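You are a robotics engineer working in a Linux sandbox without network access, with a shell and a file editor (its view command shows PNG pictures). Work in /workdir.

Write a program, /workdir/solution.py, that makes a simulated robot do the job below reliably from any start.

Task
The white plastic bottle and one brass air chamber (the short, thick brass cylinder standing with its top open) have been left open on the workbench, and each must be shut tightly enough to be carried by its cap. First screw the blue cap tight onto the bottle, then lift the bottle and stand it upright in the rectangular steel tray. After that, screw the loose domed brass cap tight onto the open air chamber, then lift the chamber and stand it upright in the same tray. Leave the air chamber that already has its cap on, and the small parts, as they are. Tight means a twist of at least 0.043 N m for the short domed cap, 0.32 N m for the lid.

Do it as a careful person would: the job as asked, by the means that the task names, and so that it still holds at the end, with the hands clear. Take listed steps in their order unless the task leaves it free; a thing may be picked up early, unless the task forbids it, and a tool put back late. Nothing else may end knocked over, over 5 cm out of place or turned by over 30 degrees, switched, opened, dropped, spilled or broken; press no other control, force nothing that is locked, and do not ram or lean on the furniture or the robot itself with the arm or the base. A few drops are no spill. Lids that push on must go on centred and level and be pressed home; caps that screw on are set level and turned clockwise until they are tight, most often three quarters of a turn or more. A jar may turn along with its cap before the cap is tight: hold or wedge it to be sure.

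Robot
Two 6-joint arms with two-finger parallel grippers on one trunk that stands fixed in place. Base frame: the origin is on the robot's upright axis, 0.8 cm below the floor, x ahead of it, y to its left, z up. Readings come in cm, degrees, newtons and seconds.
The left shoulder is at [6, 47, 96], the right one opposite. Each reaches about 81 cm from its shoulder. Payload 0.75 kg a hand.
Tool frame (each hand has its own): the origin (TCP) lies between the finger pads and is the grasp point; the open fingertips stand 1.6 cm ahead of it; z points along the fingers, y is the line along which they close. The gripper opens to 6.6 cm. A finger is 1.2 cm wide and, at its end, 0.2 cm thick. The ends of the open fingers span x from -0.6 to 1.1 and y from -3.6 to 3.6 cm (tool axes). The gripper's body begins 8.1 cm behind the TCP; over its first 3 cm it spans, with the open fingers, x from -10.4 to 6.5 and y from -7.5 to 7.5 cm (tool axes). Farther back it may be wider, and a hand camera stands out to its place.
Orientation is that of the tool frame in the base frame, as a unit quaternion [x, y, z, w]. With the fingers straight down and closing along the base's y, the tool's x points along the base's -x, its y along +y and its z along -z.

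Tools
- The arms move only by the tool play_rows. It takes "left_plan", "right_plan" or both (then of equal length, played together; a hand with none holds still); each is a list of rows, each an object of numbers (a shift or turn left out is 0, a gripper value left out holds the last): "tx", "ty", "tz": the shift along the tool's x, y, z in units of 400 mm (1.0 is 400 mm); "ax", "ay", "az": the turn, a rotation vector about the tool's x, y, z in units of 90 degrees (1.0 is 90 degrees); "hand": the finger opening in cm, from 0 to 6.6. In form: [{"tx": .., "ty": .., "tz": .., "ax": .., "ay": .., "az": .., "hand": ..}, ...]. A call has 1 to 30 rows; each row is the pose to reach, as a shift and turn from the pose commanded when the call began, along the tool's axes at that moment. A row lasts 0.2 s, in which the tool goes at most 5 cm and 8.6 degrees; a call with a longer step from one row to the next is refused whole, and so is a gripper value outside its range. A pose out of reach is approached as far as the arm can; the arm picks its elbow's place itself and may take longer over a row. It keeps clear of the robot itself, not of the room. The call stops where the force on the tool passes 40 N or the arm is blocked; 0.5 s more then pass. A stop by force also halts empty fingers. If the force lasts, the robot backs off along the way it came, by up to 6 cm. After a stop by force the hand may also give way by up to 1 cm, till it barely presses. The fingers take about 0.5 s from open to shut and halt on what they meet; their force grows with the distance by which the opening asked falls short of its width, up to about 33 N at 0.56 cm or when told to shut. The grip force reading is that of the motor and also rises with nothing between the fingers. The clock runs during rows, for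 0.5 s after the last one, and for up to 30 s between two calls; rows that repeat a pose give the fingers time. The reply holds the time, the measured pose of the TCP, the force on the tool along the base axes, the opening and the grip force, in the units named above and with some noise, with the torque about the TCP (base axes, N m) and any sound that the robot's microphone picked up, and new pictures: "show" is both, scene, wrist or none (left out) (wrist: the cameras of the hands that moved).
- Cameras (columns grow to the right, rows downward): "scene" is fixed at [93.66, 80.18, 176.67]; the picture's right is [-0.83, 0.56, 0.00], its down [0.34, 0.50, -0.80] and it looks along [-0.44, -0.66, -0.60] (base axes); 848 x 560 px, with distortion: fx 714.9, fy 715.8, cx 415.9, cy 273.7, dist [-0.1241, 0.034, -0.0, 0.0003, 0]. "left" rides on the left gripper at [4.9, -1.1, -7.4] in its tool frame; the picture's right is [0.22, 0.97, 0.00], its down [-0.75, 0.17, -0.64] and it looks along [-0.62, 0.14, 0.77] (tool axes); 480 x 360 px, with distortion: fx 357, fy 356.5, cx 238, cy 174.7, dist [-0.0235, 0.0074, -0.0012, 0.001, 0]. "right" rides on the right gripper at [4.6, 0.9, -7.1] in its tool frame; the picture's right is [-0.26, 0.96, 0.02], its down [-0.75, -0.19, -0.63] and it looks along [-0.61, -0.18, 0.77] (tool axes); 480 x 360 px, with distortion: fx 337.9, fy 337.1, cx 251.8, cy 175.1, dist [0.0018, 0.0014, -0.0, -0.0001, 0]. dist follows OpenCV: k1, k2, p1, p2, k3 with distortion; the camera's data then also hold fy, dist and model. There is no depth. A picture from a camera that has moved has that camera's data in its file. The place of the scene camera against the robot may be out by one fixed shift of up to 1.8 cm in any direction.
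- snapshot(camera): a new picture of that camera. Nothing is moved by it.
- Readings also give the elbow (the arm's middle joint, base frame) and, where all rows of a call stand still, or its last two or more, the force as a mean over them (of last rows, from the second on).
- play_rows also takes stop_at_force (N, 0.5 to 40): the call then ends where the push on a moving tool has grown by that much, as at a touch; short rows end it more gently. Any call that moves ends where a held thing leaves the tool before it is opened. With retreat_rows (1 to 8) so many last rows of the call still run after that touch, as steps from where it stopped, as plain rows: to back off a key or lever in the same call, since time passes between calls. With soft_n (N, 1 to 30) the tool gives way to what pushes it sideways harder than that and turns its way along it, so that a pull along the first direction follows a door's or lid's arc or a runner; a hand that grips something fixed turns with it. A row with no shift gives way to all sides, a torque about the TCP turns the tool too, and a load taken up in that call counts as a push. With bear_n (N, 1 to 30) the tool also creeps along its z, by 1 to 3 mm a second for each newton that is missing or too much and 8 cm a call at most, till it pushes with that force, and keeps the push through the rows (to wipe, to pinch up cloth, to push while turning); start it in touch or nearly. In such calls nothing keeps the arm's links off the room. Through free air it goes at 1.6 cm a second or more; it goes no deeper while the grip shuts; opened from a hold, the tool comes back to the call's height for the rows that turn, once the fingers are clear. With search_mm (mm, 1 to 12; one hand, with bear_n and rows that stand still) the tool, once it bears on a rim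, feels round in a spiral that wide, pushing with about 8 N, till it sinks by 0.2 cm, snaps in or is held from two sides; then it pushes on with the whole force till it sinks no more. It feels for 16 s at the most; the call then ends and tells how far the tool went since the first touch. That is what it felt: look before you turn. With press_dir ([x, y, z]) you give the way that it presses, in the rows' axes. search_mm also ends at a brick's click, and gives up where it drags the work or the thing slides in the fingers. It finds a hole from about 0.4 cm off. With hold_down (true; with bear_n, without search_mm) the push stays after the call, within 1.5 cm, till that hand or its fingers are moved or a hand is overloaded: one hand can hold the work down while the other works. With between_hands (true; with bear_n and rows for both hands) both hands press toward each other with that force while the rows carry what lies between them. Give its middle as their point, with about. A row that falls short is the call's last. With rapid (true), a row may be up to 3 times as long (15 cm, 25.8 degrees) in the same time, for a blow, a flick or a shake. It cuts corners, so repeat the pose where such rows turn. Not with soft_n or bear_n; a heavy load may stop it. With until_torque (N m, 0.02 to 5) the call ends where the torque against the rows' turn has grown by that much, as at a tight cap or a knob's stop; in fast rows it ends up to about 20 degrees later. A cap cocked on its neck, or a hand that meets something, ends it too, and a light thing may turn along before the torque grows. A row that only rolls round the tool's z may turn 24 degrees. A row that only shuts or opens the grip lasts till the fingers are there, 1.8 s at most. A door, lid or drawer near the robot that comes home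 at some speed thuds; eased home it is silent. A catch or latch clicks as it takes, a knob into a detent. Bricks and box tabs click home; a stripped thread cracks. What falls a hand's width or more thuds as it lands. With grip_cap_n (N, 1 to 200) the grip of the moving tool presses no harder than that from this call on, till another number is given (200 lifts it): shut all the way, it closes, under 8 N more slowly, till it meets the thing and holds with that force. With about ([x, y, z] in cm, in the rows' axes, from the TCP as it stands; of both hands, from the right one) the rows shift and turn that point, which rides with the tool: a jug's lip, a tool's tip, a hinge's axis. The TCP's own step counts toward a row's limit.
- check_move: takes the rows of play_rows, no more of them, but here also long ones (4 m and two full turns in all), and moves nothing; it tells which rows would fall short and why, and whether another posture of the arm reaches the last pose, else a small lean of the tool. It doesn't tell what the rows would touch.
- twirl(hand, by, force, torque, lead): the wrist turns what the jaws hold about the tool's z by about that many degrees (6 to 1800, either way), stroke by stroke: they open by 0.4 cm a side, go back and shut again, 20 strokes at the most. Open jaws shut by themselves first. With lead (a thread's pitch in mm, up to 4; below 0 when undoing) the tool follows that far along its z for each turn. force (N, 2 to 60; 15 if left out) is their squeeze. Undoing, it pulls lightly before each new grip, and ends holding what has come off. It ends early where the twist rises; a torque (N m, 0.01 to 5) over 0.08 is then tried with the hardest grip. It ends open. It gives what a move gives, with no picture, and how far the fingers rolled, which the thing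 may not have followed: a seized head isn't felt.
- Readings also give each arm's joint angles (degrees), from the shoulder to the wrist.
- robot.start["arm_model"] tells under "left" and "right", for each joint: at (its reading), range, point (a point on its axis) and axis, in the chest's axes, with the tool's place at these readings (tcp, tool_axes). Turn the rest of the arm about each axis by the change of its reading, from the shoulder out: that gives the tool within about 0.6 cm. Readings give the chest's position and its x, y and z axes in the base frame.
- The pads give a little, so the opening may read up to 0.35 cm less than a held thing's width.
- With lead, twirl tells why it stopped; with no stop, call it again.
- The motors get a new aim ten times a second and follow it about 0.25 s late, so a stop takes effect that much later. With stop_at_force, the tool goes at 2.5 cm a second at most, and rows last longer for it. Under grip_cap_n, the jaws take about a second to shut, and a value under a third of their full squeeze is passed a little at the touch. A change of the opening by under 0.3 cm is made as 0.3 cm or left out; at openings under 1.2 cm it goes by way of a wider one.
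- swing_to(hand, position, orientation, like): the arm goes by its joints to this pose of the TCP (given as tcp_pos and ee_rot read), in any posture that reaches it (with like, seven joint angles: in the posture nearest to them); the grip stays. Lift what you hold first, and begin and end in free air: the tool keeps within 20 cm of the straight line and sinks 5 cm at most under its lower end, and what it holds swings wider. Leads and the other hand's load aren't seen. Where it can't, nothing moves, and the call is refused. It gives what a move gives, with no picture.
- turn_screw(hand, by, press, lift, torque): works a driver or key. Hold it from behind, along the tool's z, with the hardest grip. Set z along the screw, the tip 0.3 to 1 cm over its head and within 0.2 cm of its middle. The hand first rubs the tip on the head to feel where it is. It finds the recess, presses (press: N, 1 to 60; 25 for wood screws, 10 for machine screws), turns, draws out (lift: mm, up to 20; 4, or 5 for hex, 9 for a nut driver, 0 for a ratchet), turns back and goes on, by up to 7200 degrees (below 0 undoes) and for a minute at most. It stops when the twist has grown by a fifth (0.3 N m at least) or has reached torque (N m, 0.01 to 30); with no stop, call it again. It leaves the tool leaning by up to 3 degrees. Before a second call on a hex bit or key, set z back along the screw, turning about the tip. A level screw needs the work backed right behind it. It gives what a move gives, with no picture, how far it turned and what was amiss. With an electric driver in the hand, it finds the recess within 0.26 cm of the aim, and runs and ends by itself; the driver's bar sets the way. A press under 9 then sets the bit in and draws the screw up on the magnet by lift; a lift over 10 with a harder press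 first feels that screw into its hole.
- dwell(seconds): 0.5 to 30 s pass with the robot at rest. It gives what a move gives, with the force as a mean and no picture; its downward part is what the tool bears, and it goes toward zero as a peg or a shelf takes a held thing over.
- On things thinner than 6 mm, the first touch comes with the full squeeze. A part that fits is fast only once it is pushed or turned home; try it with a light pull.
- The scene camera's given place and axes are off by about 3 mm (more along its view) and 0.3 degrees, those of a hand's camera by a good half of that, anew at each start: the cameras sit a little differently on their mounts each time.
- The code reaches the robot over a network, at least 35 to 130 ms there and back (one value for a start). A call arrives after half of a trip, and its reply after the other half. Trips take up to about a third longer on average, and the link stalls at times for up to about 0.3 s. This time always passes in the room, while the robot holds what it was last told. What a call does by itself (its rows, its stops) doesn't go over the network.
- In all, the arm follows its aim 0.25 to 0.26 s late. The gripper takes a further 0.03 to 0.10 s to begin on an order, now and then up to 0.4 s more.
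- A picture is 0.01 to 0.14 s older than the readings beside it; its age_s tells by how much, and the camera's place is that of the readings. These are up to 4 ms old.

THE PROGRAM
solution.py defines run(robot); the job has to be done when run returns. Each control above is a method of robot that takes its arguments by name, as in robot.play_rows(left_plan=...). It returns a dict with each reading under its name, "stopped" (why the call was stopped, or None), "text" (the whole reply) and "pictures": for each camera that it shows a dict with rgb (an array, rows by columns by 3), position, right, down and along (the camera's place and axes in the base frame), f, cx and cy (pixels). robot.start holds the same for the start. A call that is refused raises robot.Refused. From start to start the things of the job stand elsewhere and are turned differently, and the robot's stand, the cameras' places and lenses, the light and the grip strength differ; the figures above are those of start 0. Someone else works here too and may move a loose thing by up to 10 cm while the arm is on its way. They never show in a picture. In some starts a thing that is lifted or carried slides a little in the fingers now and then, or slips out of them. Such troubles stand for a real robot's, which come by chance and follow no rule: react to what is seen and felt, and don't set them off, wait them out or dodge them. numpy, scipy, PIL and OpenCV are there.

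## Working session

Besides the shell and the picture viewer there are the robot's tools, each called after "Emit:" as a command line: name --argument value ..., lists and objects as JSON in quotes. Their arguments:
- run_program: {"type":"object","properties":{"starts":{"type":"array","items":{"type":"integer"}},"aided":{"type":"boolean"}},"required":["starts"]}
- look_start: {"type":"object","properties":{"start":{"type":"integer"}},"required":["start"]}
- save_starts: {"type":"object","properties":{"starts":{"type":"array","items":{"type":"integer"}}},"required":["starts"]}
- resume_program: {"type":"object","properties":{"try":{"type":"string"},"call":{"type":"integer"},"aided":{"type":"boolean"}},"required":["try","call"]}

Start 0 reads:
time_s: 0.0
left_tcp_pos: [30.61, 17.87, 116.24]
left_ee_rot: [0.0, 1.0, 0.004, -0.004]
left_contact_force: [0.7, -0.1, 0.2]
left_moment: [-0.02, -0.05, -0.03]
left_opening: 6.6
left_grasp_force: 0.0
left_joint angles: [49.7, 9.3, 0.0, 58.0, 0.1, 113.4, 49.7]
left_elbow: [12.9, 38.82, 124.59]
right_tcp_pos: [27.38, -9.77, 116.24]
right_ee_rot: [0.0, 1.0, -0.005, -0.003]
right_contact_force: [-1.3, 0.9, -1.2]
right_moment: [-0.02, -0.02, 0.02]
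right_opening: 6.6
right_grasp_force: 0.0
right_joint angles: [60.1, 22.8, 0.0, 37.5, 0.0, 120.4, 60.1]
right_elbow: [14.5, -32.2, 121.39]
chest position: [0.0, 0.02, 96.01]
chest axes: [[1.0, 0.0004, 0.0], [-0.0004, 1.0, 0.0], [0.0, 0.0, 1.0]]
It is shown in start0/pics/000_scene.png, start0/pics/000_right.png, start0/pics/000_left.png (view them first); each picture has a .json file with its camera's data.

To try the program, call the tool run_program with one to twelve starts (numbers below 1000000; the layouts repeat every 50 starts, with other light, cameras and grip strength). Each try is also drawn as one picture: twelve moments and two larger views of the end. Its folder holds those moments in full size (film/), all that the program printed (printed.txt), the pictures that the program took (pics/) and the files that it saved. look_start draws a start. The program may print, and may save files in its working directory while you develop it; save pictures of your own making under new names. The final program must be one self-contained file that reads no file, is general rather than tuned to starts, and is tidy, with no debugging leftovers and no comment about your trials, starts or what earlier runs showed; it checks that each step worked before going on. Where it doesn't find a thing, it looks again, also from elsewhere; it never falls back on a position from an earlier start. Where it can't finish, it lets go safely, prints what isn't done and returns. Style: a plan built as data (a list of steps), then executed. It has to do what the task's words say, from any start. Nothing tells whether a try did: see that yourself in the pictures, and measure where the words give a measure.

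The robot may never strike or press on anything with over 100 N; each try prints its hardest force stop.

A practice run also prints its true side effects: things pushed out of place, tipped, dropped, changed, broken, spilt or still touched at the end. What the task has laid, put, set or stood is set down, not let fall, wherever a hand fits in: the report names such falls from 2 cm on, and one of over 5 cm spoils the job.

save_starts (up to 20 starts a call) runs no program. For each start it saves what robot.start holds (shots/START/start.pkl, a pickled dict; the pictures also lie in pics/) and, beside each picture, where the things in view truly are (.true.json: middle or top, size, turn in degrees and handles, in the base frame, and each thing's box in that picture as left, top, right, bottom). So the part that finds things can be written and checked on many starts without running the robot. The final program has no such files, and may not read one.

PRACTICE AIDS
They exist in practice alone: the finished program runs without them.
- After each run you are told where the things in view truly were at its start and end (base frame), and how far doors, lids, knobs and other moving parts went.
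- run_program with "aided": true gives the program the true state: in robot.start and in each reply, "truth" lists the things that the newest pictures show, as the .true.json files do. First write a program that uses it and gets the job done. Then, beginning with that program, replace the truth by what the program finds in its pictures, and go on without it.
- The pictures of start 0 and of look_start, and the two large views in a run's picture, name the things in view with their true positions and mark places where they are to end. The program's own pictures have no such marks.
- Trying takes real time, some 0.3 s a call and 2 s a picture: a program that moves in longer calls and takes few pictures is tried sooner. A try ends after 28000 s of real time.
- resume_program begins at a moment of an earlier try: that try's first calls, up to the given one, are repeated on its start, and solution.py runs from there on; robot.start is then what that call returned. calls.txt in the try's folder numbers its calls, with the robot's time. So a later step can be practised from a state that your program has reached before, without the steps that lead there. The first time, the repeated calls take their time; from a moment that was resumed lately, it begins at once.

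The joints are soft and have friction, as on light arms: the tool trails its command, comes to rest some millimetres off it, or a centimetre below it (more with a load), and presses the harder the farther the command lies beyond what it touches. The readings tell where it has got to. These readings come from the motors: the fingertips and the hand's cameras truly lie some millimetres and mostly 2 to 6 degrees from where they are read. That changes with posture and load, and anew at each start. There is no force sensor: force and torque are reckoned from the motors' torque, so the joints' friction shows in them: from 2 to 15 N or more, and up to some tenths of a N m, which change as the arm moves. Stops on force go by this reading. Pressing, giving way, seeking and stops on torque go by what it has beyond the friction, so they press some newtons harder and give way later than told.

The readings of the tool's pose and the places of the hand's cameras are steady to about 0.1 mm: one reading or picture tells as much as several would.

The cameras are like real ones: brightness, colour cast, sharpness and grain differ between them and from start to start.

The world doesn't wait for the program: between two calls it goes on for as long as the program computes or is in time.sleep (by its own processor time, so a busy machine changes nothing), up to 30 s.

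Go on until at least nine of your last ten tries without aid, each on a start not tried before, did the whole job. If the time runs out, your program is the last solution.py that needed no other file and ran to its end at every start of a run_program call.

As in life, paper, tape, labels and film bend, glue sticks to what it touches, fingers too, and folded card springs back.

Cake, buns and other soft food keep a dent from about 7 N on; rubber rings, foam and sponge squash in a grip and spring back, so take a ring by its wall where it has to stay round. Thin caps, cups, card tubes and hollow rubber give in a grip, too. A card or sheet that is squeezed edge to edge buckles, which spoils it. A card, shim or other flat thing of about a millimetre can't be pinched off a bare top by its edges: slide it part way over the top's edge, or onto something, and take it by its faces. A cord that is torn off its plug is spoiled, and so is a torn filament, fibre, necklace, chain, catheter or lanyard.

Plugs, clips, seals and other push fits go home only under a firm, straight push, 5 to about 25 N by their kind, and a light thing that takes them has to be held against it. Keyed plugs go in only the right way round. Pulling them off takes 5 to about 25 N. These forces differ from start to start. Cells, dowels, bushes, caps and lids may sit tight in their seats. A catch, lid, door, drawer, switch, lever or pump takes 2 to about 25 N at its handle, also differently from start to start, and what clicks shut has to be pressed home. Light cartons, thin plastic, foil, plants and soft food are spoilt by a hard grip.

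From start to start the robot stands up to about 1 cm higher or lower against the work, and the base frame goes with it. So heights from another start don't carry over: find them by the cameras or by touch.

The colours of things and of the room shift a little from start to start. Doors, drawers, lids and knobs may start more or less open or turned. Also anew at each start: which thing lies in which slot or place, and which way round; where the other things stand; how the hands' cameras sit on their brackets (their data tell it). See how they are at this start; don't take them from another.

```bash
cd /workdir; ls -laR . | head -50; cat start0/pics/*.json; nproc; free -g; python3 -c "import cv2, scipy, numpy; print(cv2.__version__, scipy.__version__, numpy.__version__)"
```

```text
.:
total 16
drwxr-xr-x  4 agent agent 4096 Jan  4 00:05 .
drwxr-xr-x 22 root  root  4096 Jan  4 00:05 ..
drwxr-xr-x  2 agent agent 4096 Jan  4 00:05 pics
drwxr-xr-x  3 agent agent 4096 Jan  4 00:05 start0

./pics:
total 8
drwxr-xr-x 2 agent agent 4096 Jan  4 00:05 .
drwxr-xr-x 4 agent agent 4096 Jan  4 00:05 ..

./start0:
total 12
drwxr-xr-x 3 agent agent 4096 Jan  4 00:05 .
drwxr-xr-x 4 agent agent 4096 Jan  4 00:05 ..
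drwxr-xr-x 2 agent agent 4096 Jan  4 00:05 pics

./start0/pics:
total 1076
drwxr-xr-x 2 agent agent   4096 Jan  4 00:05 .
drwxr-xr-x 3 agent agent   4096 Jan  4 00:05 ..
-rw-r--r-- 1 agent agent    274 Jan  1  1970 000_left.json
-rw-r--r-- 1 agent agent 252053 Jan  1  1970 000_left.png
-rw-r--r-- 1 agent agent    273 Jan  1  1970 000_right.json
-rw-r--r-- 1 agent agent 213889 Jan  1  1970 000_right.png
-rw-r--r-- 1 agent agent    271 Jan  1  1970 000_scene.json
-rw-r--r-- 1 agent agent 606605 Jan  1  1970 000_scene.png
{"position": [25.68, 16.67, 123.65], "right": [-0.2236, 0.9746, 0.0142], "down": [0.7588, 0.1649, 0.6302], "along": [0.6118, 0.1518, -0.7763], "f": 357.0, "cx": 238.0, "cy": 174.7, "fy": 356.5, "dist": [-0.0235, 0.0074, -0.0012, 0.001, 0], "model": "radial", "age_s": 0.029}{"position": [22.83, -8.85, 123.38], "right": [0.262, 0.9645, -0.0319], "down": [0.7544, -0.1841, 0.6301], "along": [0.6018, -0.1893, -0.7758], "f": 337.9, "cx": 251.8, "cy": 175.1, "fy": 337.1, "dist": [0.0018, 0.0014, -0.0, -0.0001, 0], "model": "radial", "age_s": 0.048}{"position": [93.66, 80.18, 176.67], "right": [-0.8295, 0.5585, 0.0], "down": [0.3378, 0.5018, -0.7963], "along": [-0.4447, -0.6606, -0.6049], "f": 714.9, "cx": 415.9, "cy": 273.7, "fy": 715.8, "dist": [-0.1241, 0.034, -0.0, 0.0003, 0], "model": "radial", "age_s": 0.019}2
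               total        used        free      shared  buff/cache   available
Mem:               3           0           3           0           0           3
Swap:              0           0           0
4.12.0 1.16.1 2.3.5
```

View /workdir/start0/pics/000_scene.png

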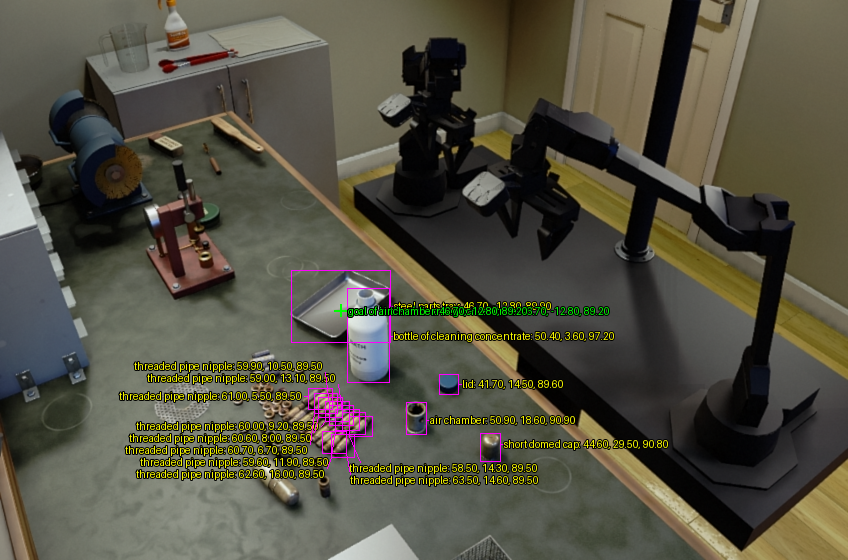

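View /workdir/start0/pics/000_right.png

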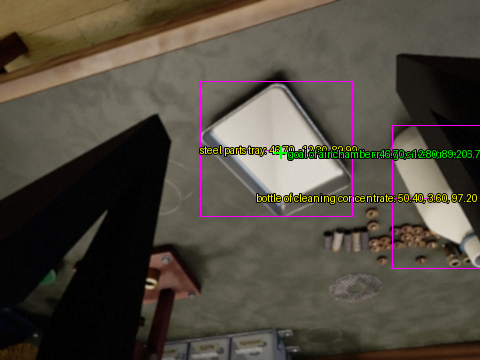

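View /workdir/start0/pics/000_left.png

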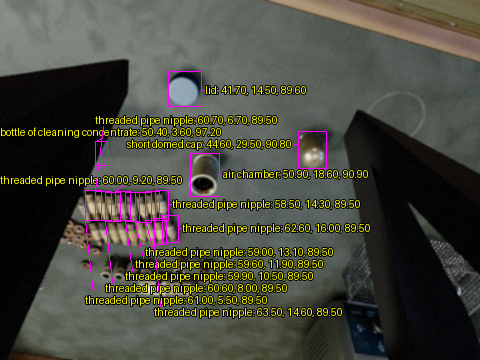

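Emit:
save_starts --starts '[0,1,2,3,4,5,6,7,8,9,10,11,12,13,14,15,16,17,18,19]'

```text
shots/0: start.pkl, pics/000_scene.true.json, pics/000_right.true.json, pics/000_left.true.json
shots/1: start.pkl, pics/000_scene.true.json, pics/000_right.true.json, pics/000_left.true.json
shots/2: start.pkl, pics/000_scene.true.json, pics/000_right.true.json, pics/000_left.true.json
shots/3: start.pkl, pics/000_scene.true.json, pics/000_right.true.json, pics/000_left.true.json
shots/4: start.pkl, pics/000_scene.true.json, pics/000_right.true.json, pics/000_left.true.json
shots/5: start.pkl, pics/000_scene.true.json, pics/000_right.true.json, pics/000_left.true.json
shots/6: start.pkl, pics/000_scene.true.json, pics/000_right.true.json, pics/000_left.true.json
shots/7: start.pkl, pics/000_scene.true.json, pics/000_right.true.json, pics/000_left.true.json
shots/8: start.pkl, pics/000_scene.true.json, pics/000_right.true.json, pics/000_left.true.json
shots/9: start.pkl, pics/000_scene.true.json, pics/000_right.true.json, pics/000_left.true.json
shots/10: start.pkl, pics/000_scene.true.json, pics/000_right.true.json, pics/000_left.true.json
shots/11: start.pkl, pics/000_scene.true.json, pics/000_right.true.json, pics/000_left.true.json
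shots/12: start.pkl, pics/000_scene.true.json, pics/000_right.true.json, pics/000_left.true.json
shots/13: start.pkl, pics/000_scene.true.json, pics/000_right.true.json, pics/000_left.true.json
shots/14: start.pkl, pics/000_scene.true.json, pics/000_right.true.json, pics/000_left.true.json
shots/15: start.pkl, pics/000_scene.true.json, pics/000_right.true.json, pics/000_left.true.json
shots/16: start.pkl, pics/000_scene.true.json, pics/000_right.true.json, pics/000_left.true.json
shots/17: start.pkl, pics/000_scene.true.json, pics/000_right.true.json, pics/000_left.true.json
shots/18: start.pkl, pics/000_scene.true.json, pics/000_right.true.json, pics/000_left.true.json
shots/19: start.pkl, pics/000_scene.true.json, pics/000_right.true.json, pics/000_left.true.json
```

```bash
cd /workdir; ls -R shots/0; cat shots/0/pics/*scene*.true.json; python3 -c "
import pickle
d=pickle.load(open('shots/0/start.pkl','rb'))
for k,v in d.items():
    if k=='pictures':
        for c,p in v.items(): print(c,{a:(b if a!='rgb' else b.shape) for a,b in p.items()})
    else: print(k,repr(v))
"
```

```text
shots/0:
pics
start.pkl

shots/0/pics:
000_left.json
000_left.png
000_left.true.json
000_right.json
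000_right.png
000_right.true.json
000_scene.json
000_scene.png
000_scene.true.json
{"time_s": 0.0, "things": [{"name": "bottle of cleaning concentrate", "centre": [50.4, 3.6, 97.2], "size": [6.4, 6.4, 16.8], "yaw": 74.0, "tilt": 0, "foot_top_z": [88.8, 105.6], "box": [347, 288, 389, 382]}, {"name": "parts tray", "top": [46.7, -12.8, 89.2], "size": [15.6, 10.1], "yaw": -160.0}, {"name": "air chamber", "centre": [50.9, 18.6, 90.9], "size": [3.0, 3.0, 4.2], "yaw": 3.0, "tilt": 0, "foot_top_z": [88.8, 93.0], "box": [406, 402, 426, 434]}, {"name": "lid", "centre": [41.7, 14.5, 89.6], "size": [3.2, 3.2, 1.6], "yaw": -90.0, "tilt": 0, "foot_top_z": [88.8, 90.4], "box": [439, 374, 458, 394]}, {"name": "short domed cap", "centre": [44.6, 29.5, 90.8], "size": [2.7, 2.7, 4.0], "yaw": -90.0, "tilt": 0, "foot_top_z": [88.8, 92.8], "box": [480, 433, 500, 461]}, {"name": "steel parts tray", "centre": [46.7, -12.8, 89.9], "size": [17.0, 11.5, 2.2], "yaw": -160.0, "tilt": 0, "foot_top_z": [88.8, 91.0], "box": [291, 270, 390, 342]}, {"name": "threaded pipe nipple", "centre": [58.5, 14.3, 89.5], "size": [1.2, 1.3, 4.4], "yaw": -76.0, "tilt": 90, "foot_top_z": [88.8, 90.1], "box": [349, 416, 372, 436]}, {"name": "threaded pipe nipple", "centre": [59.0, 13.1, 89.5], "size": [1.2, 1.3, 4.4], "yaw": -77.0, "tilt": 90, "foot_top_z": [88.8, 90.1], "box": [342, 412, 365, 434]}, {"name": "threaded pipe nipple", "centre": [59.6, 11.9, 89.5], "size": [1.2, 1.3, 4.4], "yaw": -77.0, "tilt": 90, "foot_top_z": [88.8, 90.1], "box": [335, 409, 359, 430]}, {"name": "threaded pipe nipple", "centre": [59.9, 10.5, 89.5], "size": [1.2, 1.3, 4.4], "yaw": -80.0, "tilt": 90, "foot_top_z": [88.8, 90.1], "box": [329, 405, 353, 425]}, {"name": "threaded pipe nipple", "centre": [60.0, 9.2, 89.5], "size": [1.2, 1.3, 4.4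], "yaw": -81.0, "tilt": 90, "foot_top_z": [88.8, 90.1], "box": [325, 401, 349, 421]}, {"name": "threaded pipe nipple", "centre": [60.6, 8.0, 89.5], "size": [1.2, 1.3, 4.4], "yaw": -79.0, "tilt": 90, "foot_top_z": [88.8, 90.1], "box": [318, 397, 342, 417]}, {"name": "threaded pipe nipple", "centre": [62.6, 16.0, 89.5], "size": [1.2, 1.3, 4.4], "yaw": -72.0, "tilt": 90, "foot_top_z": [88.8, 90.1], "box": [331, 434, 354, 457]}, {"name": "threaded pipe nipple", "centre": [60.7, 6.7, 89.5], "size": [1.2, 1.3, 4.3], "yaw": -80.0, "tilt": 90, "foot_top_z": [88.8, 90.1], "box": [314, 393, 337, 413]}, {"name": "threaded pipe nipple", "centre": [61.0, 5.5, 89.5], "size": [1.2, 1.3, 4.4], "yaw": -79.0, "tilt": 90, "foot_top_z": [88.8, 90.1], "box": [308, 388, 332, 409]}, {"name": "threaded pipe nipple", "centre": [63.5, 14.6, 89.5], "size": [1.2, 1.3, 4.3], "yaw": -80.0, "tilt": 90, "foot_top_z": [88.8, 90.1], "box": [322, 431, 346, 453]}]}stopped None
text 'time_s: 0.0\nleft_tcp_pos: [30.61, 17.87, 116.24]\nleft_ee_rot: [0.0, 1.0, 0.004, -0.004]\nleft_contact_force: [0.7, -0.1, 0.2]\nleft_moment: [-0.02, -0.05, -0.03]\nleft_opening: 6.6\nleft_grasp_force: 0.0\nleft_joint angles: [49.7, 9.3, 0.0, 58.0, 0.1, 113.4, 49.7]\nleft_elbow: [12.9, 38.82, 124.59]\nright_tcp_pos: [27.38, -9.77, 116.24]\nright_ee_rot: [0.0, 1.0, -0.005, -0.003]\nright_contact_force: [-1.3, 0.9, -1.2]\nright_moment: [-0.02, -0.02, 0.02]\nright_opening: 6.6\nright_grasp_force: 0.0\nright_joint angles: [60.1, 22.8, 0.0, 37.5, 0.0, 120.4, 60.1]\nright_elbow: [14.5, -32.2, 121.39]\nchest position: [0.0, 0.02, 96.01]\nchest axes: [[1.0, 0.0004, 0.0], [-0.0004, 1.0, 0.0], [0.0, 0.0, 1.0]]'
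time_s 0.0
left_tcp_pos [30.61, 17.87, 116.24]
left_ee_rot [0.0, 1.0, 0.004, -0.004]
left_contact_force [0.7, -0.1, 0.2]
left_moment [-0.02, -0.05, -0.03]
left_opening 6.6
left_grasp_force 0.0
left_joint angles [49.7, 9.3, 0.0, 58.0, 0.1, 113.4, 49.7]
left_elbow [12.9, 38.82, 124.59]
right_tcp_pos [27.38, -9.77, 116.24]
right_ee_rot [0.0, 1.0, -0.005, -0.003]
right_contact_force [-1.3, 0.9, -1.2]
right_moment [-0.02, -0.02, 0.02]
right_opening 6.6
right_grasp_force 0.0
right_joint angles [60.1, 22.8, 0.0, 37.5, 0.0, 120.4, 60.1]
right_elbow [14.5, -32.2, 121.39]
chest position [0.0, 0.02, 96.01]
chest axes [[1.0, 0.0004, 0.0], [-0.0004, 1.0, 0.0], [0.0, 0.0, 1.0]]
scene {'position': array([ 93.66,  80.18, 176.67]), 'right': array([-0.8295,  0.5585,  0.    ]), 'down': array([ 0.3378,  0.5018, -0.7963]), 'along': array([-0.4447, -0.6606, -0.6049]), 'f': 714.9, 'cx': 415.9, 'cy': 273.7, 'fy': 715.8, 'dist': array([-0.1241,  0.034 , -0.    ,  0.0003,  0.    ]), 'model': 'radial', 'age_s': 0.019, 'rgb': (560, 848, 3)}
right {'position': array([ 22.83,  -8.85, 123.38]), 'right': array([ 0.262 ,  0.9645, -0.0319]), 'down': array([ 0.7544, -0.1841,  0.6301]), 'along': array([ 0.6018, -0.1893, -0.7758]), 'f': 337.9, 'cx': 251.8, 'cy': 175.1, 'fy': 337.1, 'dist': array([ 0.0018,  0.0014, -0.    , -0.0001,  0.    ]), 'model': 'radial', 'age_s': 0.048, 'rgb': (360, 480, 3)}
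left {'position': array([ 25.68,  16.67, 123.65]), 'right': array([-0.2236,  0.9746,  0.0142]), 'down': array([0.7588, 0.1649, 0.6302]), 'along': array([ 0.6118,  0.1518, -0.7763]), 'f': 357.0, 'cx': 238.0, 'cy': 174.7, 'fy': 356.5, 'dist': array([-0.0235,  0.0074, -0.0012,  0.001 ,  0.    ]), 'model': 'radial', 'age_s': 0.029, 'rgb': (360, 480, 3)}
arm_model {'left': {'at': [49.75, 9.31, 0.0, 57.99, 0.12, 113.44, 49.71], 'range': [[-175.0, 175.0], [-104.0, 70.0], [0.0, 0.0], [2.0, 178.0], [-175.0, 175.0], [-105.0, 126.0], [-175.0, 175.0]], 'point': [[6.0, 47.0, -4.81], [6.0, 47.0, 0.0], [6.0, 47.0, 0.0], [12.93, 38.81, 28.64], [24.86, 24.73, 36.36], [30.82, 17.69, 40.22], [30.71, 17.78, 29.74]], 'axis': [[0.0, 0.0, -1.0], [0.7632, 0.6461, 0.0], [0.0, 0.0, 0.0], [0.7632, 0.6461, 0.0], [-0.5961, 0.7041, -0.3858], [0.7637, 0.6455, -0.0019], [0.0099, -0.0087, 0.9999]], 'slides': [False, False, False, False, False, False, False], 'tcp': [30.63, 17.86, 20.24], 'tool_axes': [[-1.0, 0.0006, 0.0091], [0.0007, 1.0, 0.0087], [-0.0091, 0.0087, -0.9999]]}, 'right': {'at': [60.15, 22.78, 0.0, 37.51, 0.02, 120.42, 60.1], 'range': [[-175.0, 175.0], [-104.0, 70.0], [0.0, 0.0], [2.0, 178.0], [-175.0, 175.0], [-105.0, 126.0], [-175.0, 175.0]], 'point': [[6.0, -47.0, -4.8], [6.0, -47.0, 0.0], [6.0, -47.0, 0.0], [14.51, -32.16, 25.36], [23.16, -17.1, 35.27], [27.48, -9.57, 40.23], [27.42, -9.68, 29.75]], 'axis': [[0.0, 0.0, 1.0], [-0.8673, 0.4977, 0.0], [0.0, 0.0, 0.0], [-0.8673, 0.4977, 0.0], [0.4323, 0.7532, 0.4957], [-0.8674, 0.4976, 0.0003], [-0.0064, -0.0105, -0.9999]], 'slides': [False, False, False, False, False, False, False], 'tcp': [27.36, -9.78, 20.25], 'tool_axes': [[-1.0, -0.0001, 0.0056], [-0.0002, 0.9999, -0.0105], [-0.0056, -0.0105, -0.9999]]}}
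```

```bash
cd /workdir; ls; cat > tool_mont.py <<'E'
import sys, cv2, numpy as np
def mont(files,out,cols,scale=1.0,crop=None):
    ims=[]
    for f in files:
        im=cv2.imread(f) if isinstance(f,str) else f
        if crop: im=im[crop[1]:crop[3],crop[0]:crop[2]]
        im=cv2.resize(im,None,fx=scale,fy=scale,interpolation=cv2.INTER_CUBIC if scale>1 else cv2.INTER_AREA)
        if isinstance(f,str): cv2.putText(im,f[-28:],(4,14),0,0.45,(0,255,255),1)
        ims.append(im)
    h=max(i.shape[0] for i in ims); w=max(i.shape[1] for i in ims)
    rows=(len(ims)+cols-1)//cols
    M=np.zeros((rows*h,cols*w,3),np.uint8)
    for k,i in enumerate(ims): M[k//cols*h:k//cols*h+i.shape[0],k%cols*w:k%cols*w+i.shape[1]]=i
    cv2.imwrite(out,M)
if __name__=='__main__':
    mont(sys.argv[4:],sys.argv[1],int(sys.argv[2]),float(sys.argv[3]))
E
mkdir -p v; python3 tool_mont.py v/a.png 2 1 shots/{0,1,2,3,4,5}/pics/000_scene.png
python3 - <<'E'
import json,pickle
for s in range(20):
    t=json.load(open(f'shots/{s}/pics/000_scene.true.json'))
    d=pickle.load(open(f'shots/{s}/start.pkl','rb'))
    print(s, d['left_tcp_pos'],d['right_tcp_pos'],d['pictures']['scene']['position'],d['chest position'])
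    for th in t['things']:
        if 'nipple' in th['name'] or 'centre' not in th: continue
        print('    ',th['name'],th['centre'],th['size'],th['yaw'],th['foot_top_z'])
E
```

```text
pics
shots
start0
0 [30.61, 17.87, 116.24] [27.38, -9.77, 116.24] [ 93.66  80.18 176.67] [0.0, 0.02, 96.01]
     bottle of cleaning concentrate [50.4, 3.6, 97.2] [6.4, 6.4, 16.8] 74.0 [88.8, 105.6]
     air chamber [50.9, 18.6, 90.9] [3.0, 3.0, 4.2] 3.0 [88.8, 93.0]
     lid [41.7, 14.5, 89.6] [3.2, 3.2, 1.6] -90.0 [88.8, 90.4]
     short domed cap [44.6, 29.5, 90.8] [2.7, 2.7, 4.0] -90.0 [88.8, 92.8]
     steel parts tray [46.7, -12.8, 89.9] [17.0, 11.5, 2.2] -160.0 [88.8, 91.0]
1 [26.2, 12.57, 114.75] [28.07, -7.3, 114.64] [ 95.17 -40.27 148.7 ] [-0.01, -0.01, 95.99]
     bottle of cleaning concentrate [42.9, 3.8, 95.7] [6.4, 6.4, 16.8] 105.0 [87.3, 104.1]
     air chamber [45.7, 16.4, 89.4] [3.0, 3.0, 4.2] 136.0 [87.3, 91.5]
     lid [39.6, 11.0, 88.1] [3.2, 3.2, 1.6] -85.0 [87.3, 88.9]
     short domed cap [41.3, 26.2, 89.2] [2.7, 2.7, 4.0] -85.0 [87.3, 91.2]
     steel parts tray [41.4, -24.3, 88.4] [17.0, 11.5, 2.2] 64.0 [87.3, 89.5]
2 [29.48, 29.73, 115.02] [29.99, -46.95, 115.78] [ 37.42 -62.09 174.73] [-0.0, -0.01, 95.99]
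     bottle of cleaning concentrate [35.5, 10.5, 95.9] [6.4, 6.4, 16.8] 108.0 [87.5, 104.3]
     air chamber [47.2, 23.4, 89.6] [3.0, 3.0, 4.2] -84.0 [87.5, 91.7]
     short domed cap [39.1, 34.8, 89.5] [2.7, 2.7, 4.0] -87.0 [87.5, 91.4]
     lid [36.9, 19.7, 88.3] [3.2, 3.2, 1.6] -87.0 [87.5, 89.1]Traceback (most recent call last):
  File "<stdin>", line 8, in <module>
KeyError: 'size'
```

View /workdir/v/a.png

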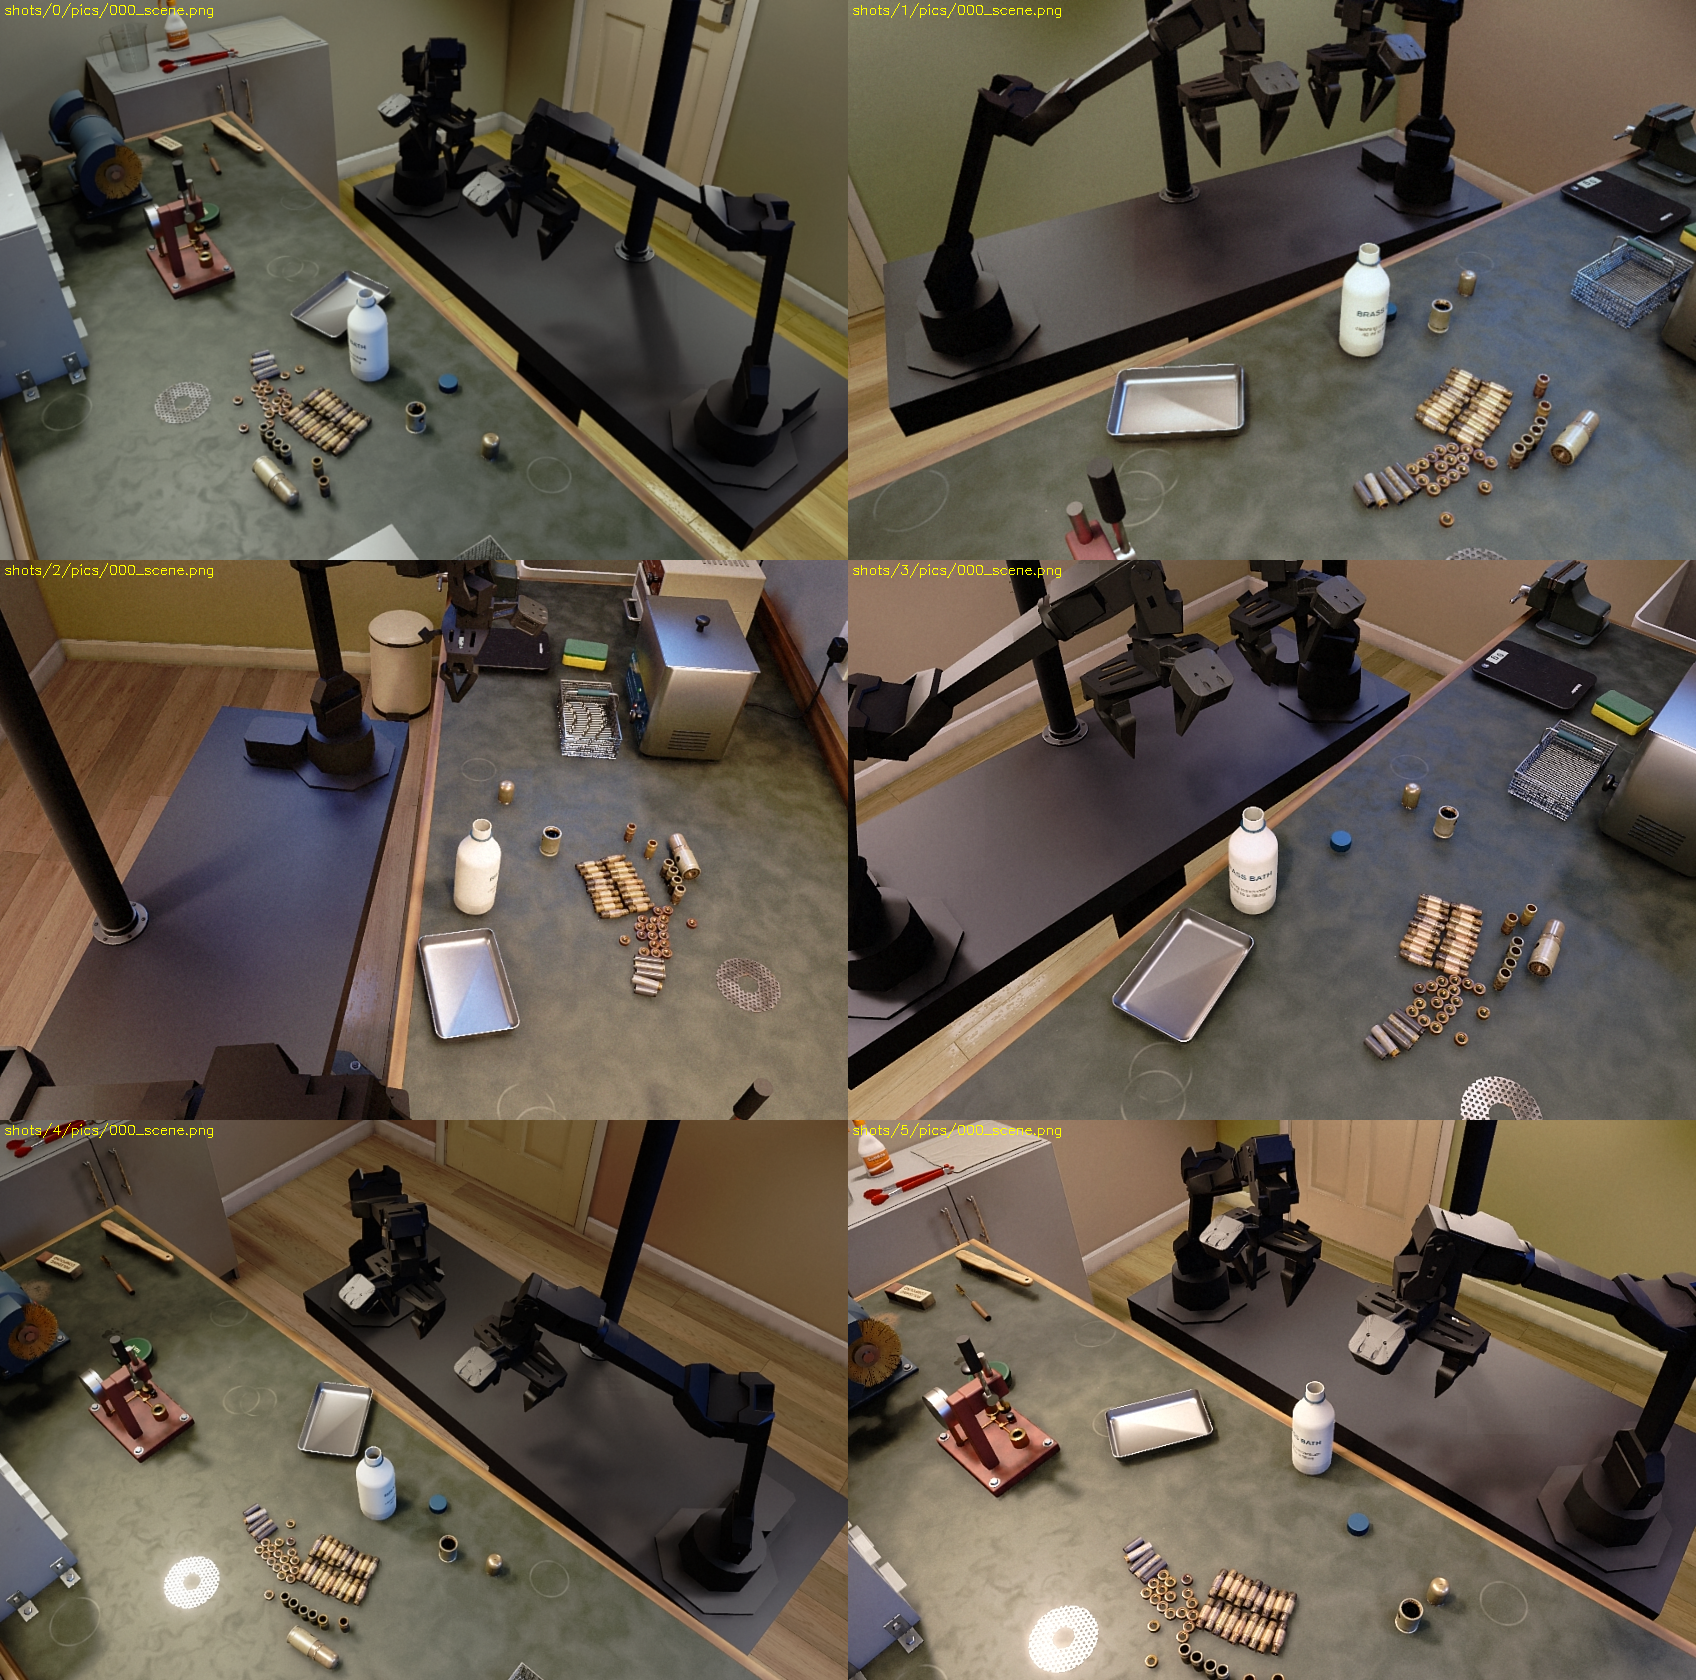

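Emit:
save_starts --starts '[20,21,22,23,24,25,26,27,28,29,30,31,32,33,34,35]'

```text
shots/20: start.pkl, pics/000_scene.true.json, pics/000_right.true.json, pics/000_left.true.json
shots/21: start.pkl, pics/000_scene.true.json, pics/000_right.true.json, pics/000_left.true.json
shots/22: start.pkl, pics/000_scene.true.json, pics/000_right.true.json, pics/000_left.true.json
shots/23: start.pkl, pics/000_scene.true.json, pics/000_right.true.json, pics/000_left.true.json
shots/24: start.pkl, pics/000_scene.true.json, pics/000_right.true.json, pics/000_left.true.json
shots/25: start.pkl, pics/000_scene.true.json, pics/000_right.true.json, pics/000_left.true.json
shots/26: start.pkl, pics/000_scene.true.json, pics/000_right.true.json, pics/000_left.true.json
shots/27: start.pkl, pics/000_scene.true.json, pics/000_right.true.json, pics/000_left.true.json
shots/28: start.pkl, pics/000_scene.true.json, pics/000_right.true.json, pics/000_left.true.json
shots/29: start.pkl, pics/000_scene.true.json, pics/000_right.true.json, pics/000_left.true.json
shots/30: start.pkl, pics/000_scene.true.json, pics/000_right.true.json, pics/000_left.true.json
shots/31: start.pkl, pics/000_scene.true.json, pics/000_right.true.json, pics/000_left.true.json
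shots/32: start.pkl, pics/000_scene.true.json, pics/000_right.true.json, pics/000_left.true.json
shots/33: start.pkl, pics/000_scene.true.json, pics/000_right.true.json, pics/000_left.true.json
shots/34: start.pkl, pics/000_scene.true.json, pics/000_right.true.json, pics/000_left.true.json
shots/35: start.pkl, pics/000_scene.true.json, pics/000_right.true.json, pics/000_left.true.json
```

```bash
cd /workdir; python3 - <<'E'
import json,pickle,numpy as np
names={'bottle of cleaning concentrate':'B','air chamber':'C','lid':'L','short domed cap':'D','steel parts tray':'T'}
others=set()
for s in range(36):
    d=pickle.load(open(f'shots/{s}/start.pkl','rb'))
    o={};vis={}
    for c in ('scene','left','right'):
        t=json.load(open(f'shots/{s}/pics/000_{c}.true.json'))
        for th in t['things']:
            if th['name'] in names and 'size' in th:
                o[names[th['name']]]=th; vis.setdefault(names[th['name']],'');vis[names[th['name']]]+=c[0]
            else: others.add(th['name'])
    print(s,'L',np.round(d['left_tcp_pos']).astype(int),'R',np.round(d['right_tcp_pos']).astype(int),'cam',np.round(d['pictures']['scene']['position']).astype(int),'z',o['B']['foot_top_z'][0],' '.join(f"{k}({o[k]['centre'][0]:.0f},{o[k]['centre'][1]:.0f}){vis[k]}" for k in 'BLCDT' if k in o),o['T']['yaw'], [o[k]['size'] for k in 'BLCDT' if k in o] if s%12==0 else '')
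print(others)
print(open('shots/2/pics/000_scene.true.json').read()[:1500])
E
```

```text
0 L [ 31  18 116] R [ 27 -10 116] cam [ 94  80 177] z 88.8 B(50,4)slr L(42,14)slr C(51,19)slr D(45,30)slr T(47,-13)slr -160.0 [[6.4, 6.4, 16.8], [3.2, 3.2, 1.6], [3.0, 3.0, 4.2], [2.7, 2.7, 4.0], [17.0, 11.5, 2.2]]
1 L [ 26  13 115] R [ 28  -7 115] cam [ 95 -40 149] z 87.3 B(43,4)slr L(40,11)slr C(46,16)slr D(41,26)slr T(41,-24)slr 64.0 Traceback (most recent call last):
  File "<stdin>", line 13, in <module>
KeyError: 'T'
```

```bash
cd /workdir; head -c 1500 shots/2/pics/000_scene.true.json; echo; cat > tool_truth.py <<'E'
import json,pickle,numpy as np
names={'bottle of cleaning concentrate':'B','air chamber':'C','lid':'L','short domed cap':'D','steel parts tray':'T'}
def truth(s):
    o={}
    for c in ('scene','left','right'):
        t=json.load(open(f'shots/{s}/pics/000_{c}.true.json'))
        for th in t['things']:
            if th['name'] in names and 'size' in th: o[names[th['name']]]=th
            if th['name']=='parts tray': o.setdefault('T',dict(th,centre=th['top']))
    return o
def start(s): return pickle.load(open(f'shots/{s}/start.pkl','rb'))
E
python3 - <<'E'
from tool_truth import *
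for s in range(36):
    d=start(s);o=truth(s)
    print(s,'L',np.round(d['left_tcp_pos']).astype(int),'R',np.round(d['right_tcp_pos']).astype(int),'cam',np.round(d['pictures']['scene']['position']).astype(int),'z',o['B']['foot_top_z'][0],' '.join(f"{k}({o[k]['centre'][0]:.0f},{o[k]['centre'][1]:.0f})" for k in 'BLCDT' if k in o),o['T']['yaw'])
print(set(str([truth(s)[k]['size'] for k in 'BLCD']) for s in range(36)))
E
```

```text
{"time_s": 0.0, "things": [{"name": "bottle of cleaning concentrate", "centre": [35.5, 10.5, 95.9], "size": [6.4, 6.4, 16.8], "yaw": 108.0, "tilt": 0, "foot_top_z": [87.5, 104.3], "box": [454, 259, 500, 355]}, {"name": "parts tray", "top": [35.9, -5.9, 87.9], "size": [15.6, 10.1], "yaw": -72.0}, {"name": "air chamber", "centre": [47.2, 23.4, 89.6], "size": [3.0, 3.0, 4.2], "yaw": -84.0, "tilt": 0, "foot_top_z": [87.5, 91.7], "box": [539, 266, 562, 296]}, {"name": "short domed cap", "centre": [39.1, 34.8, 89.5], "size": [2.7, 2.7, 4.0], "yaw": -87.0, "tilt": 0, "foot_top_z": [87.5, 91.4], "box": [498, 220, 514, 244]}, {"name": "lid", "centre": [36.9, 19.7, 88.3], "size": [3.2, 3.2, 1.6], "yaw": -87.0, "tilt": 0, "foot_top_z": [87.5, 89.1]}, {"name": "hand pump", "centre": [61.4, -42.1, 99.8], "handles": [[61.4, -42.1, 101.0]], "moves": "slides", "axis": [0.0, 0.0, -1.0], "now": -0.0, "shut_open": [0.0, 4.0]}, {"name": "clamp ram", "centre": [61.8, -32.0, 104.5], "moves": "slides", "axis": [0.0, 0.0, -1.0], "now": 0.0, "shut_open": [0.0, 3.2], "box": [706, 567, 732, 590]}, {"name": "threaded pipe nipple", "centre": [53.7, 20.4, 88.1], "size": [1.2, 1.3, 4.4], "yaw": -73.0, "tilt": 90, "foot_top_z": [87.5, 88.7], "box": [575, 300, 602, 310]}, {"name": "lid of the wax tin", "centre": [56.9, -51.3, 89.5], "size": [8.0, 7.8, 1.1], "yaw": -87.0, "tilt":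 0, "foot_top_z": [88.9, 90.0]}, {"name": "threaded pipe nipple", "centre": [54.3, 19.2, 88.1], "size": [1.2, 1.3, 4.4], "yaw": -74.
0 L [ 31  18 116] R [ 27 -10 116] cam [ 94  80 177] z 88.8 B(50,4) L(42,14) C(51,19) D(45,30) T(47,-13) -160.0
1 L [ 26  13 115] R [ 28  -7 115] cam [ 95 -40 149] z 87.3 B(43,4) L(40,11) C(46,16) D(41,26) T(41,-24) 64.0
2 L [ 29  30 115] R [ 30 -47 116] cam [ 37 -62 175] z 87.5 B(36,10) L(37,20) C(47,23) D(39,35) T(36,-6) -72.0
3 L [ 27  12 115] R [ 27 -10 115] cam [ 78 -42 160] z 87.7 B(37,-4) L(38,13) C(48,27) D(40,28) T(40,-19) 108.0
4 L [ 26  12 116] R [ 27 -10 116] cam [ 82  51 196] z 88.7 B(44,-0) L(37,7) C(42,15) D(38,22) T(38,-20) 38.0
5 L [ 30  18 115] R [ 28  -8 115] cam [ 80  43 166] z 87.9 B(31,5) L(36,18) C(44,32) D(39,33) T(42,-20) 150.0
6 L [ 27  11 115] R [ 27 -12 115] cam [ 63 -61 151] z 88.0 B(38,-10) L(43,11) C(51,21) D(47,25) T(50,-13) 82.0
7 L [ 26  12 115] R [ 26 -13 115] cam [ 75 -27 175] z 87.8 B(48,-3) L(39,8) C(51,16) D(43,23) T(40,-25) 67.0
8 L [ 30  47 116] R [ 31 -18 116] cam [ 54  52 188] z 88.9 B(34,-12) L(38,9) C(46,18) D(42,24) T(38,-34) -34.0
9 L [ 26  14 115] R [ 27  -9 115] cam [ 79 -30 167] z 87.3 B(46,2) L(39,12) C(48,24) D(42,27) T(41,-16) 53.0
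10 L [ 27  10 114] R [ 26 -14 114] cam [ 72 -72 150] z 87.0 B(43,-2) L(44,8) C(55,15) D(46,23) T(48,-30) 111.0
11 L [ 26  13 115] R [ 28  -9 115] cam [ 66 -33 178] z 87.7 B(29,7) L(39,14) C(47,20) D(42,29) T(36,-27) -80.0
12 L [ 30  19 115] R [ 30 -47 116] cam [ 75 -61 151] z 87.9 B(31,4) L(33,12) C(42,20) D(36,27) T(35,-11) 5.0
13 L [ 28  21 116] R [ 30 -47 116] cam [ 32 -60 177] z 88.3 B(41,6) L(39,19) C(48,26) D(43,34) T(44,-10) 29.0
14 L [ 31  28 119] R [ 30 -47 116] cam [-19  31 167] z 89.0 B(33,13) L(41,15) C(48,17) D(46,29) T(48,-13) -105.0
15 L [ 34  33 115] R [ 30 -47 116] cam [ 94 -42 153] z 87.7 B(27,8) L(36,21) C(42,28) D(38,36) T(40,-10) 31.0
16 L [ 31  17 115] R [ 27 -10 115] cam [ 69  44 171] z 87.5 B(38,-6) L(42,16) C(52,22) D(46,30) T(41,-25) 74.0
17 L [ 30  47 116] R [ 29 -20 115] cam [ 54  66 177] z 88.0 B(29,-15) L(35,9) C(40,11) D(39,24) T(40,-30) -132.0
18 L [ 28   8 115] R [ 31 -18 115] cam [ 71  88 172] z 87.7 B(44,-7) L(41,8) C(47,12) D(45,23) T(42,-24) -177.0
19 L [ 26  13 115] R [ 28  -7 115] cam [ 88  25 170] z 87.6 B(37,0) L(40,11) C(54,24) D(45,25) T(47,-24) -65.0
20 L [ 28   8 115] R [ 30 -18 115] cam [ 95  22 157] z 87.8 B(34,-12) L(43,6) C(55,9) D(47,20) T(42,-30) -57.0
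21 L [ 29  20 115] R [ 28  -7 115] cam [ 72 -84 168] z 87.4 B(45,0) L(37,16) C(48,24) D(39,31) T(37,-15) -158.0
22 L [ 29  20 118] R [ 27 -10 116] cam [ 37 -51 178] z 88.6 B(38,2) L(39,16) C(51,18) D(41,31) T(48,-21) -19.0
23 L [ 31  29 115] R [ 30 -47 116] cam [-28  38 156] z 87.9 B(25,11) L(34,11) C(40,14) D(37,26) T(33,-7) -132.0
24 L [ 29  20 115] R [ 30 -47 116] cam [ 95 -43 158] z 87.4 B(39,12) L(37,18) C(41,28) D(39,33) T(45,-15) 45.0
25 L [ 30  18 116] R [ 27 -11 116] cam [ 74  41 176] z 88.2 B(46,-2) L(40,15) C(49,18) D(45,29) T(48,-26) -164.0
26 L [ 29  21 117] R [ 30 -47 116] cam [ 63 -59 171] z 87.8 B(27,15) L(34,15) C(46,27) D(37,30) T(39,-19) 15.0
27 L [ 29  20 115] R [ 30 -47 116] cam [ 58  62 153] z 87.4 B(47,5) L(41,17) C(55,23) D(44,32) T(41,-19) -95.0
28 L [ 27   9 115] R [ 27 -11 115] cam [ 64  51 161] z 87.8 B(42,1) L(42,10) C(51,11) D(47,24) T(37,-32) -87.0
29 L [ 26  13 116] R [ 30 -47 116] cam [ 81 -89 186] z 88.4 B(33,-0) L(39,12) C(51,23) D(42,27) T(41,-23) 36.0
30 L [ 31  28 118] R [ 30 -47 116] cam [ 68 -67 155] z 87.3 B(26,10) L(34,16) C(40,24) D(36,31) T(48,-17) -21.0
31 L [ 30  19 115] R [ 28  -6 114] cam [ 84 -30 160] z 87.1 B(40,5) L(38,13) C(45,16) D(41,28) T(44,-13) 161.0
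32 L [ 26  13 116] R [ 28  -9 116] cam [ 70  24 175] z 88.6 B(38,4) L(41,16) C(47,24) D(45,30) T(35,-18) 44.0
33 L [ 27  12 115] R [ 26 -12 115] cam [ 11  64 150] z 87.3 B(34,5) L(42,5) C(52,7) D(47,19) T(47,-26) 63.0
34 L [ 27  12 116] R [ 27 -10 116] cam [ 92   2 170] z 88.2 B(44,-4) L(42,14) C(50,20) D(46,28) T(45,-21) 72.0
35 L [ 26  13 115] R [ 27 -11 115] cam [ 92  15 163] z 88.0 B(50,-3) L(42,4) C(53,8) D(43,19) T(47,-21) -52.0
{'[[6.4, 6.4, 16.8], [3.2, 3.2, 1.6], [3.0, 3.0, 4.2], [2.7, 2.7, 4.0]]'}
```

```bash
cd /workdir; python3 tool_mont.py v/a.png 3 0.75 shots/{6,8,10,12,13,14,17,20,23,26,29,33}/pics/000_scene.png; python3 tool_mont.py v/b.png 4 1 shots/{1,2,3,4,5,6}/pics/000_{left,right}.png
```

```text
(no output)
```

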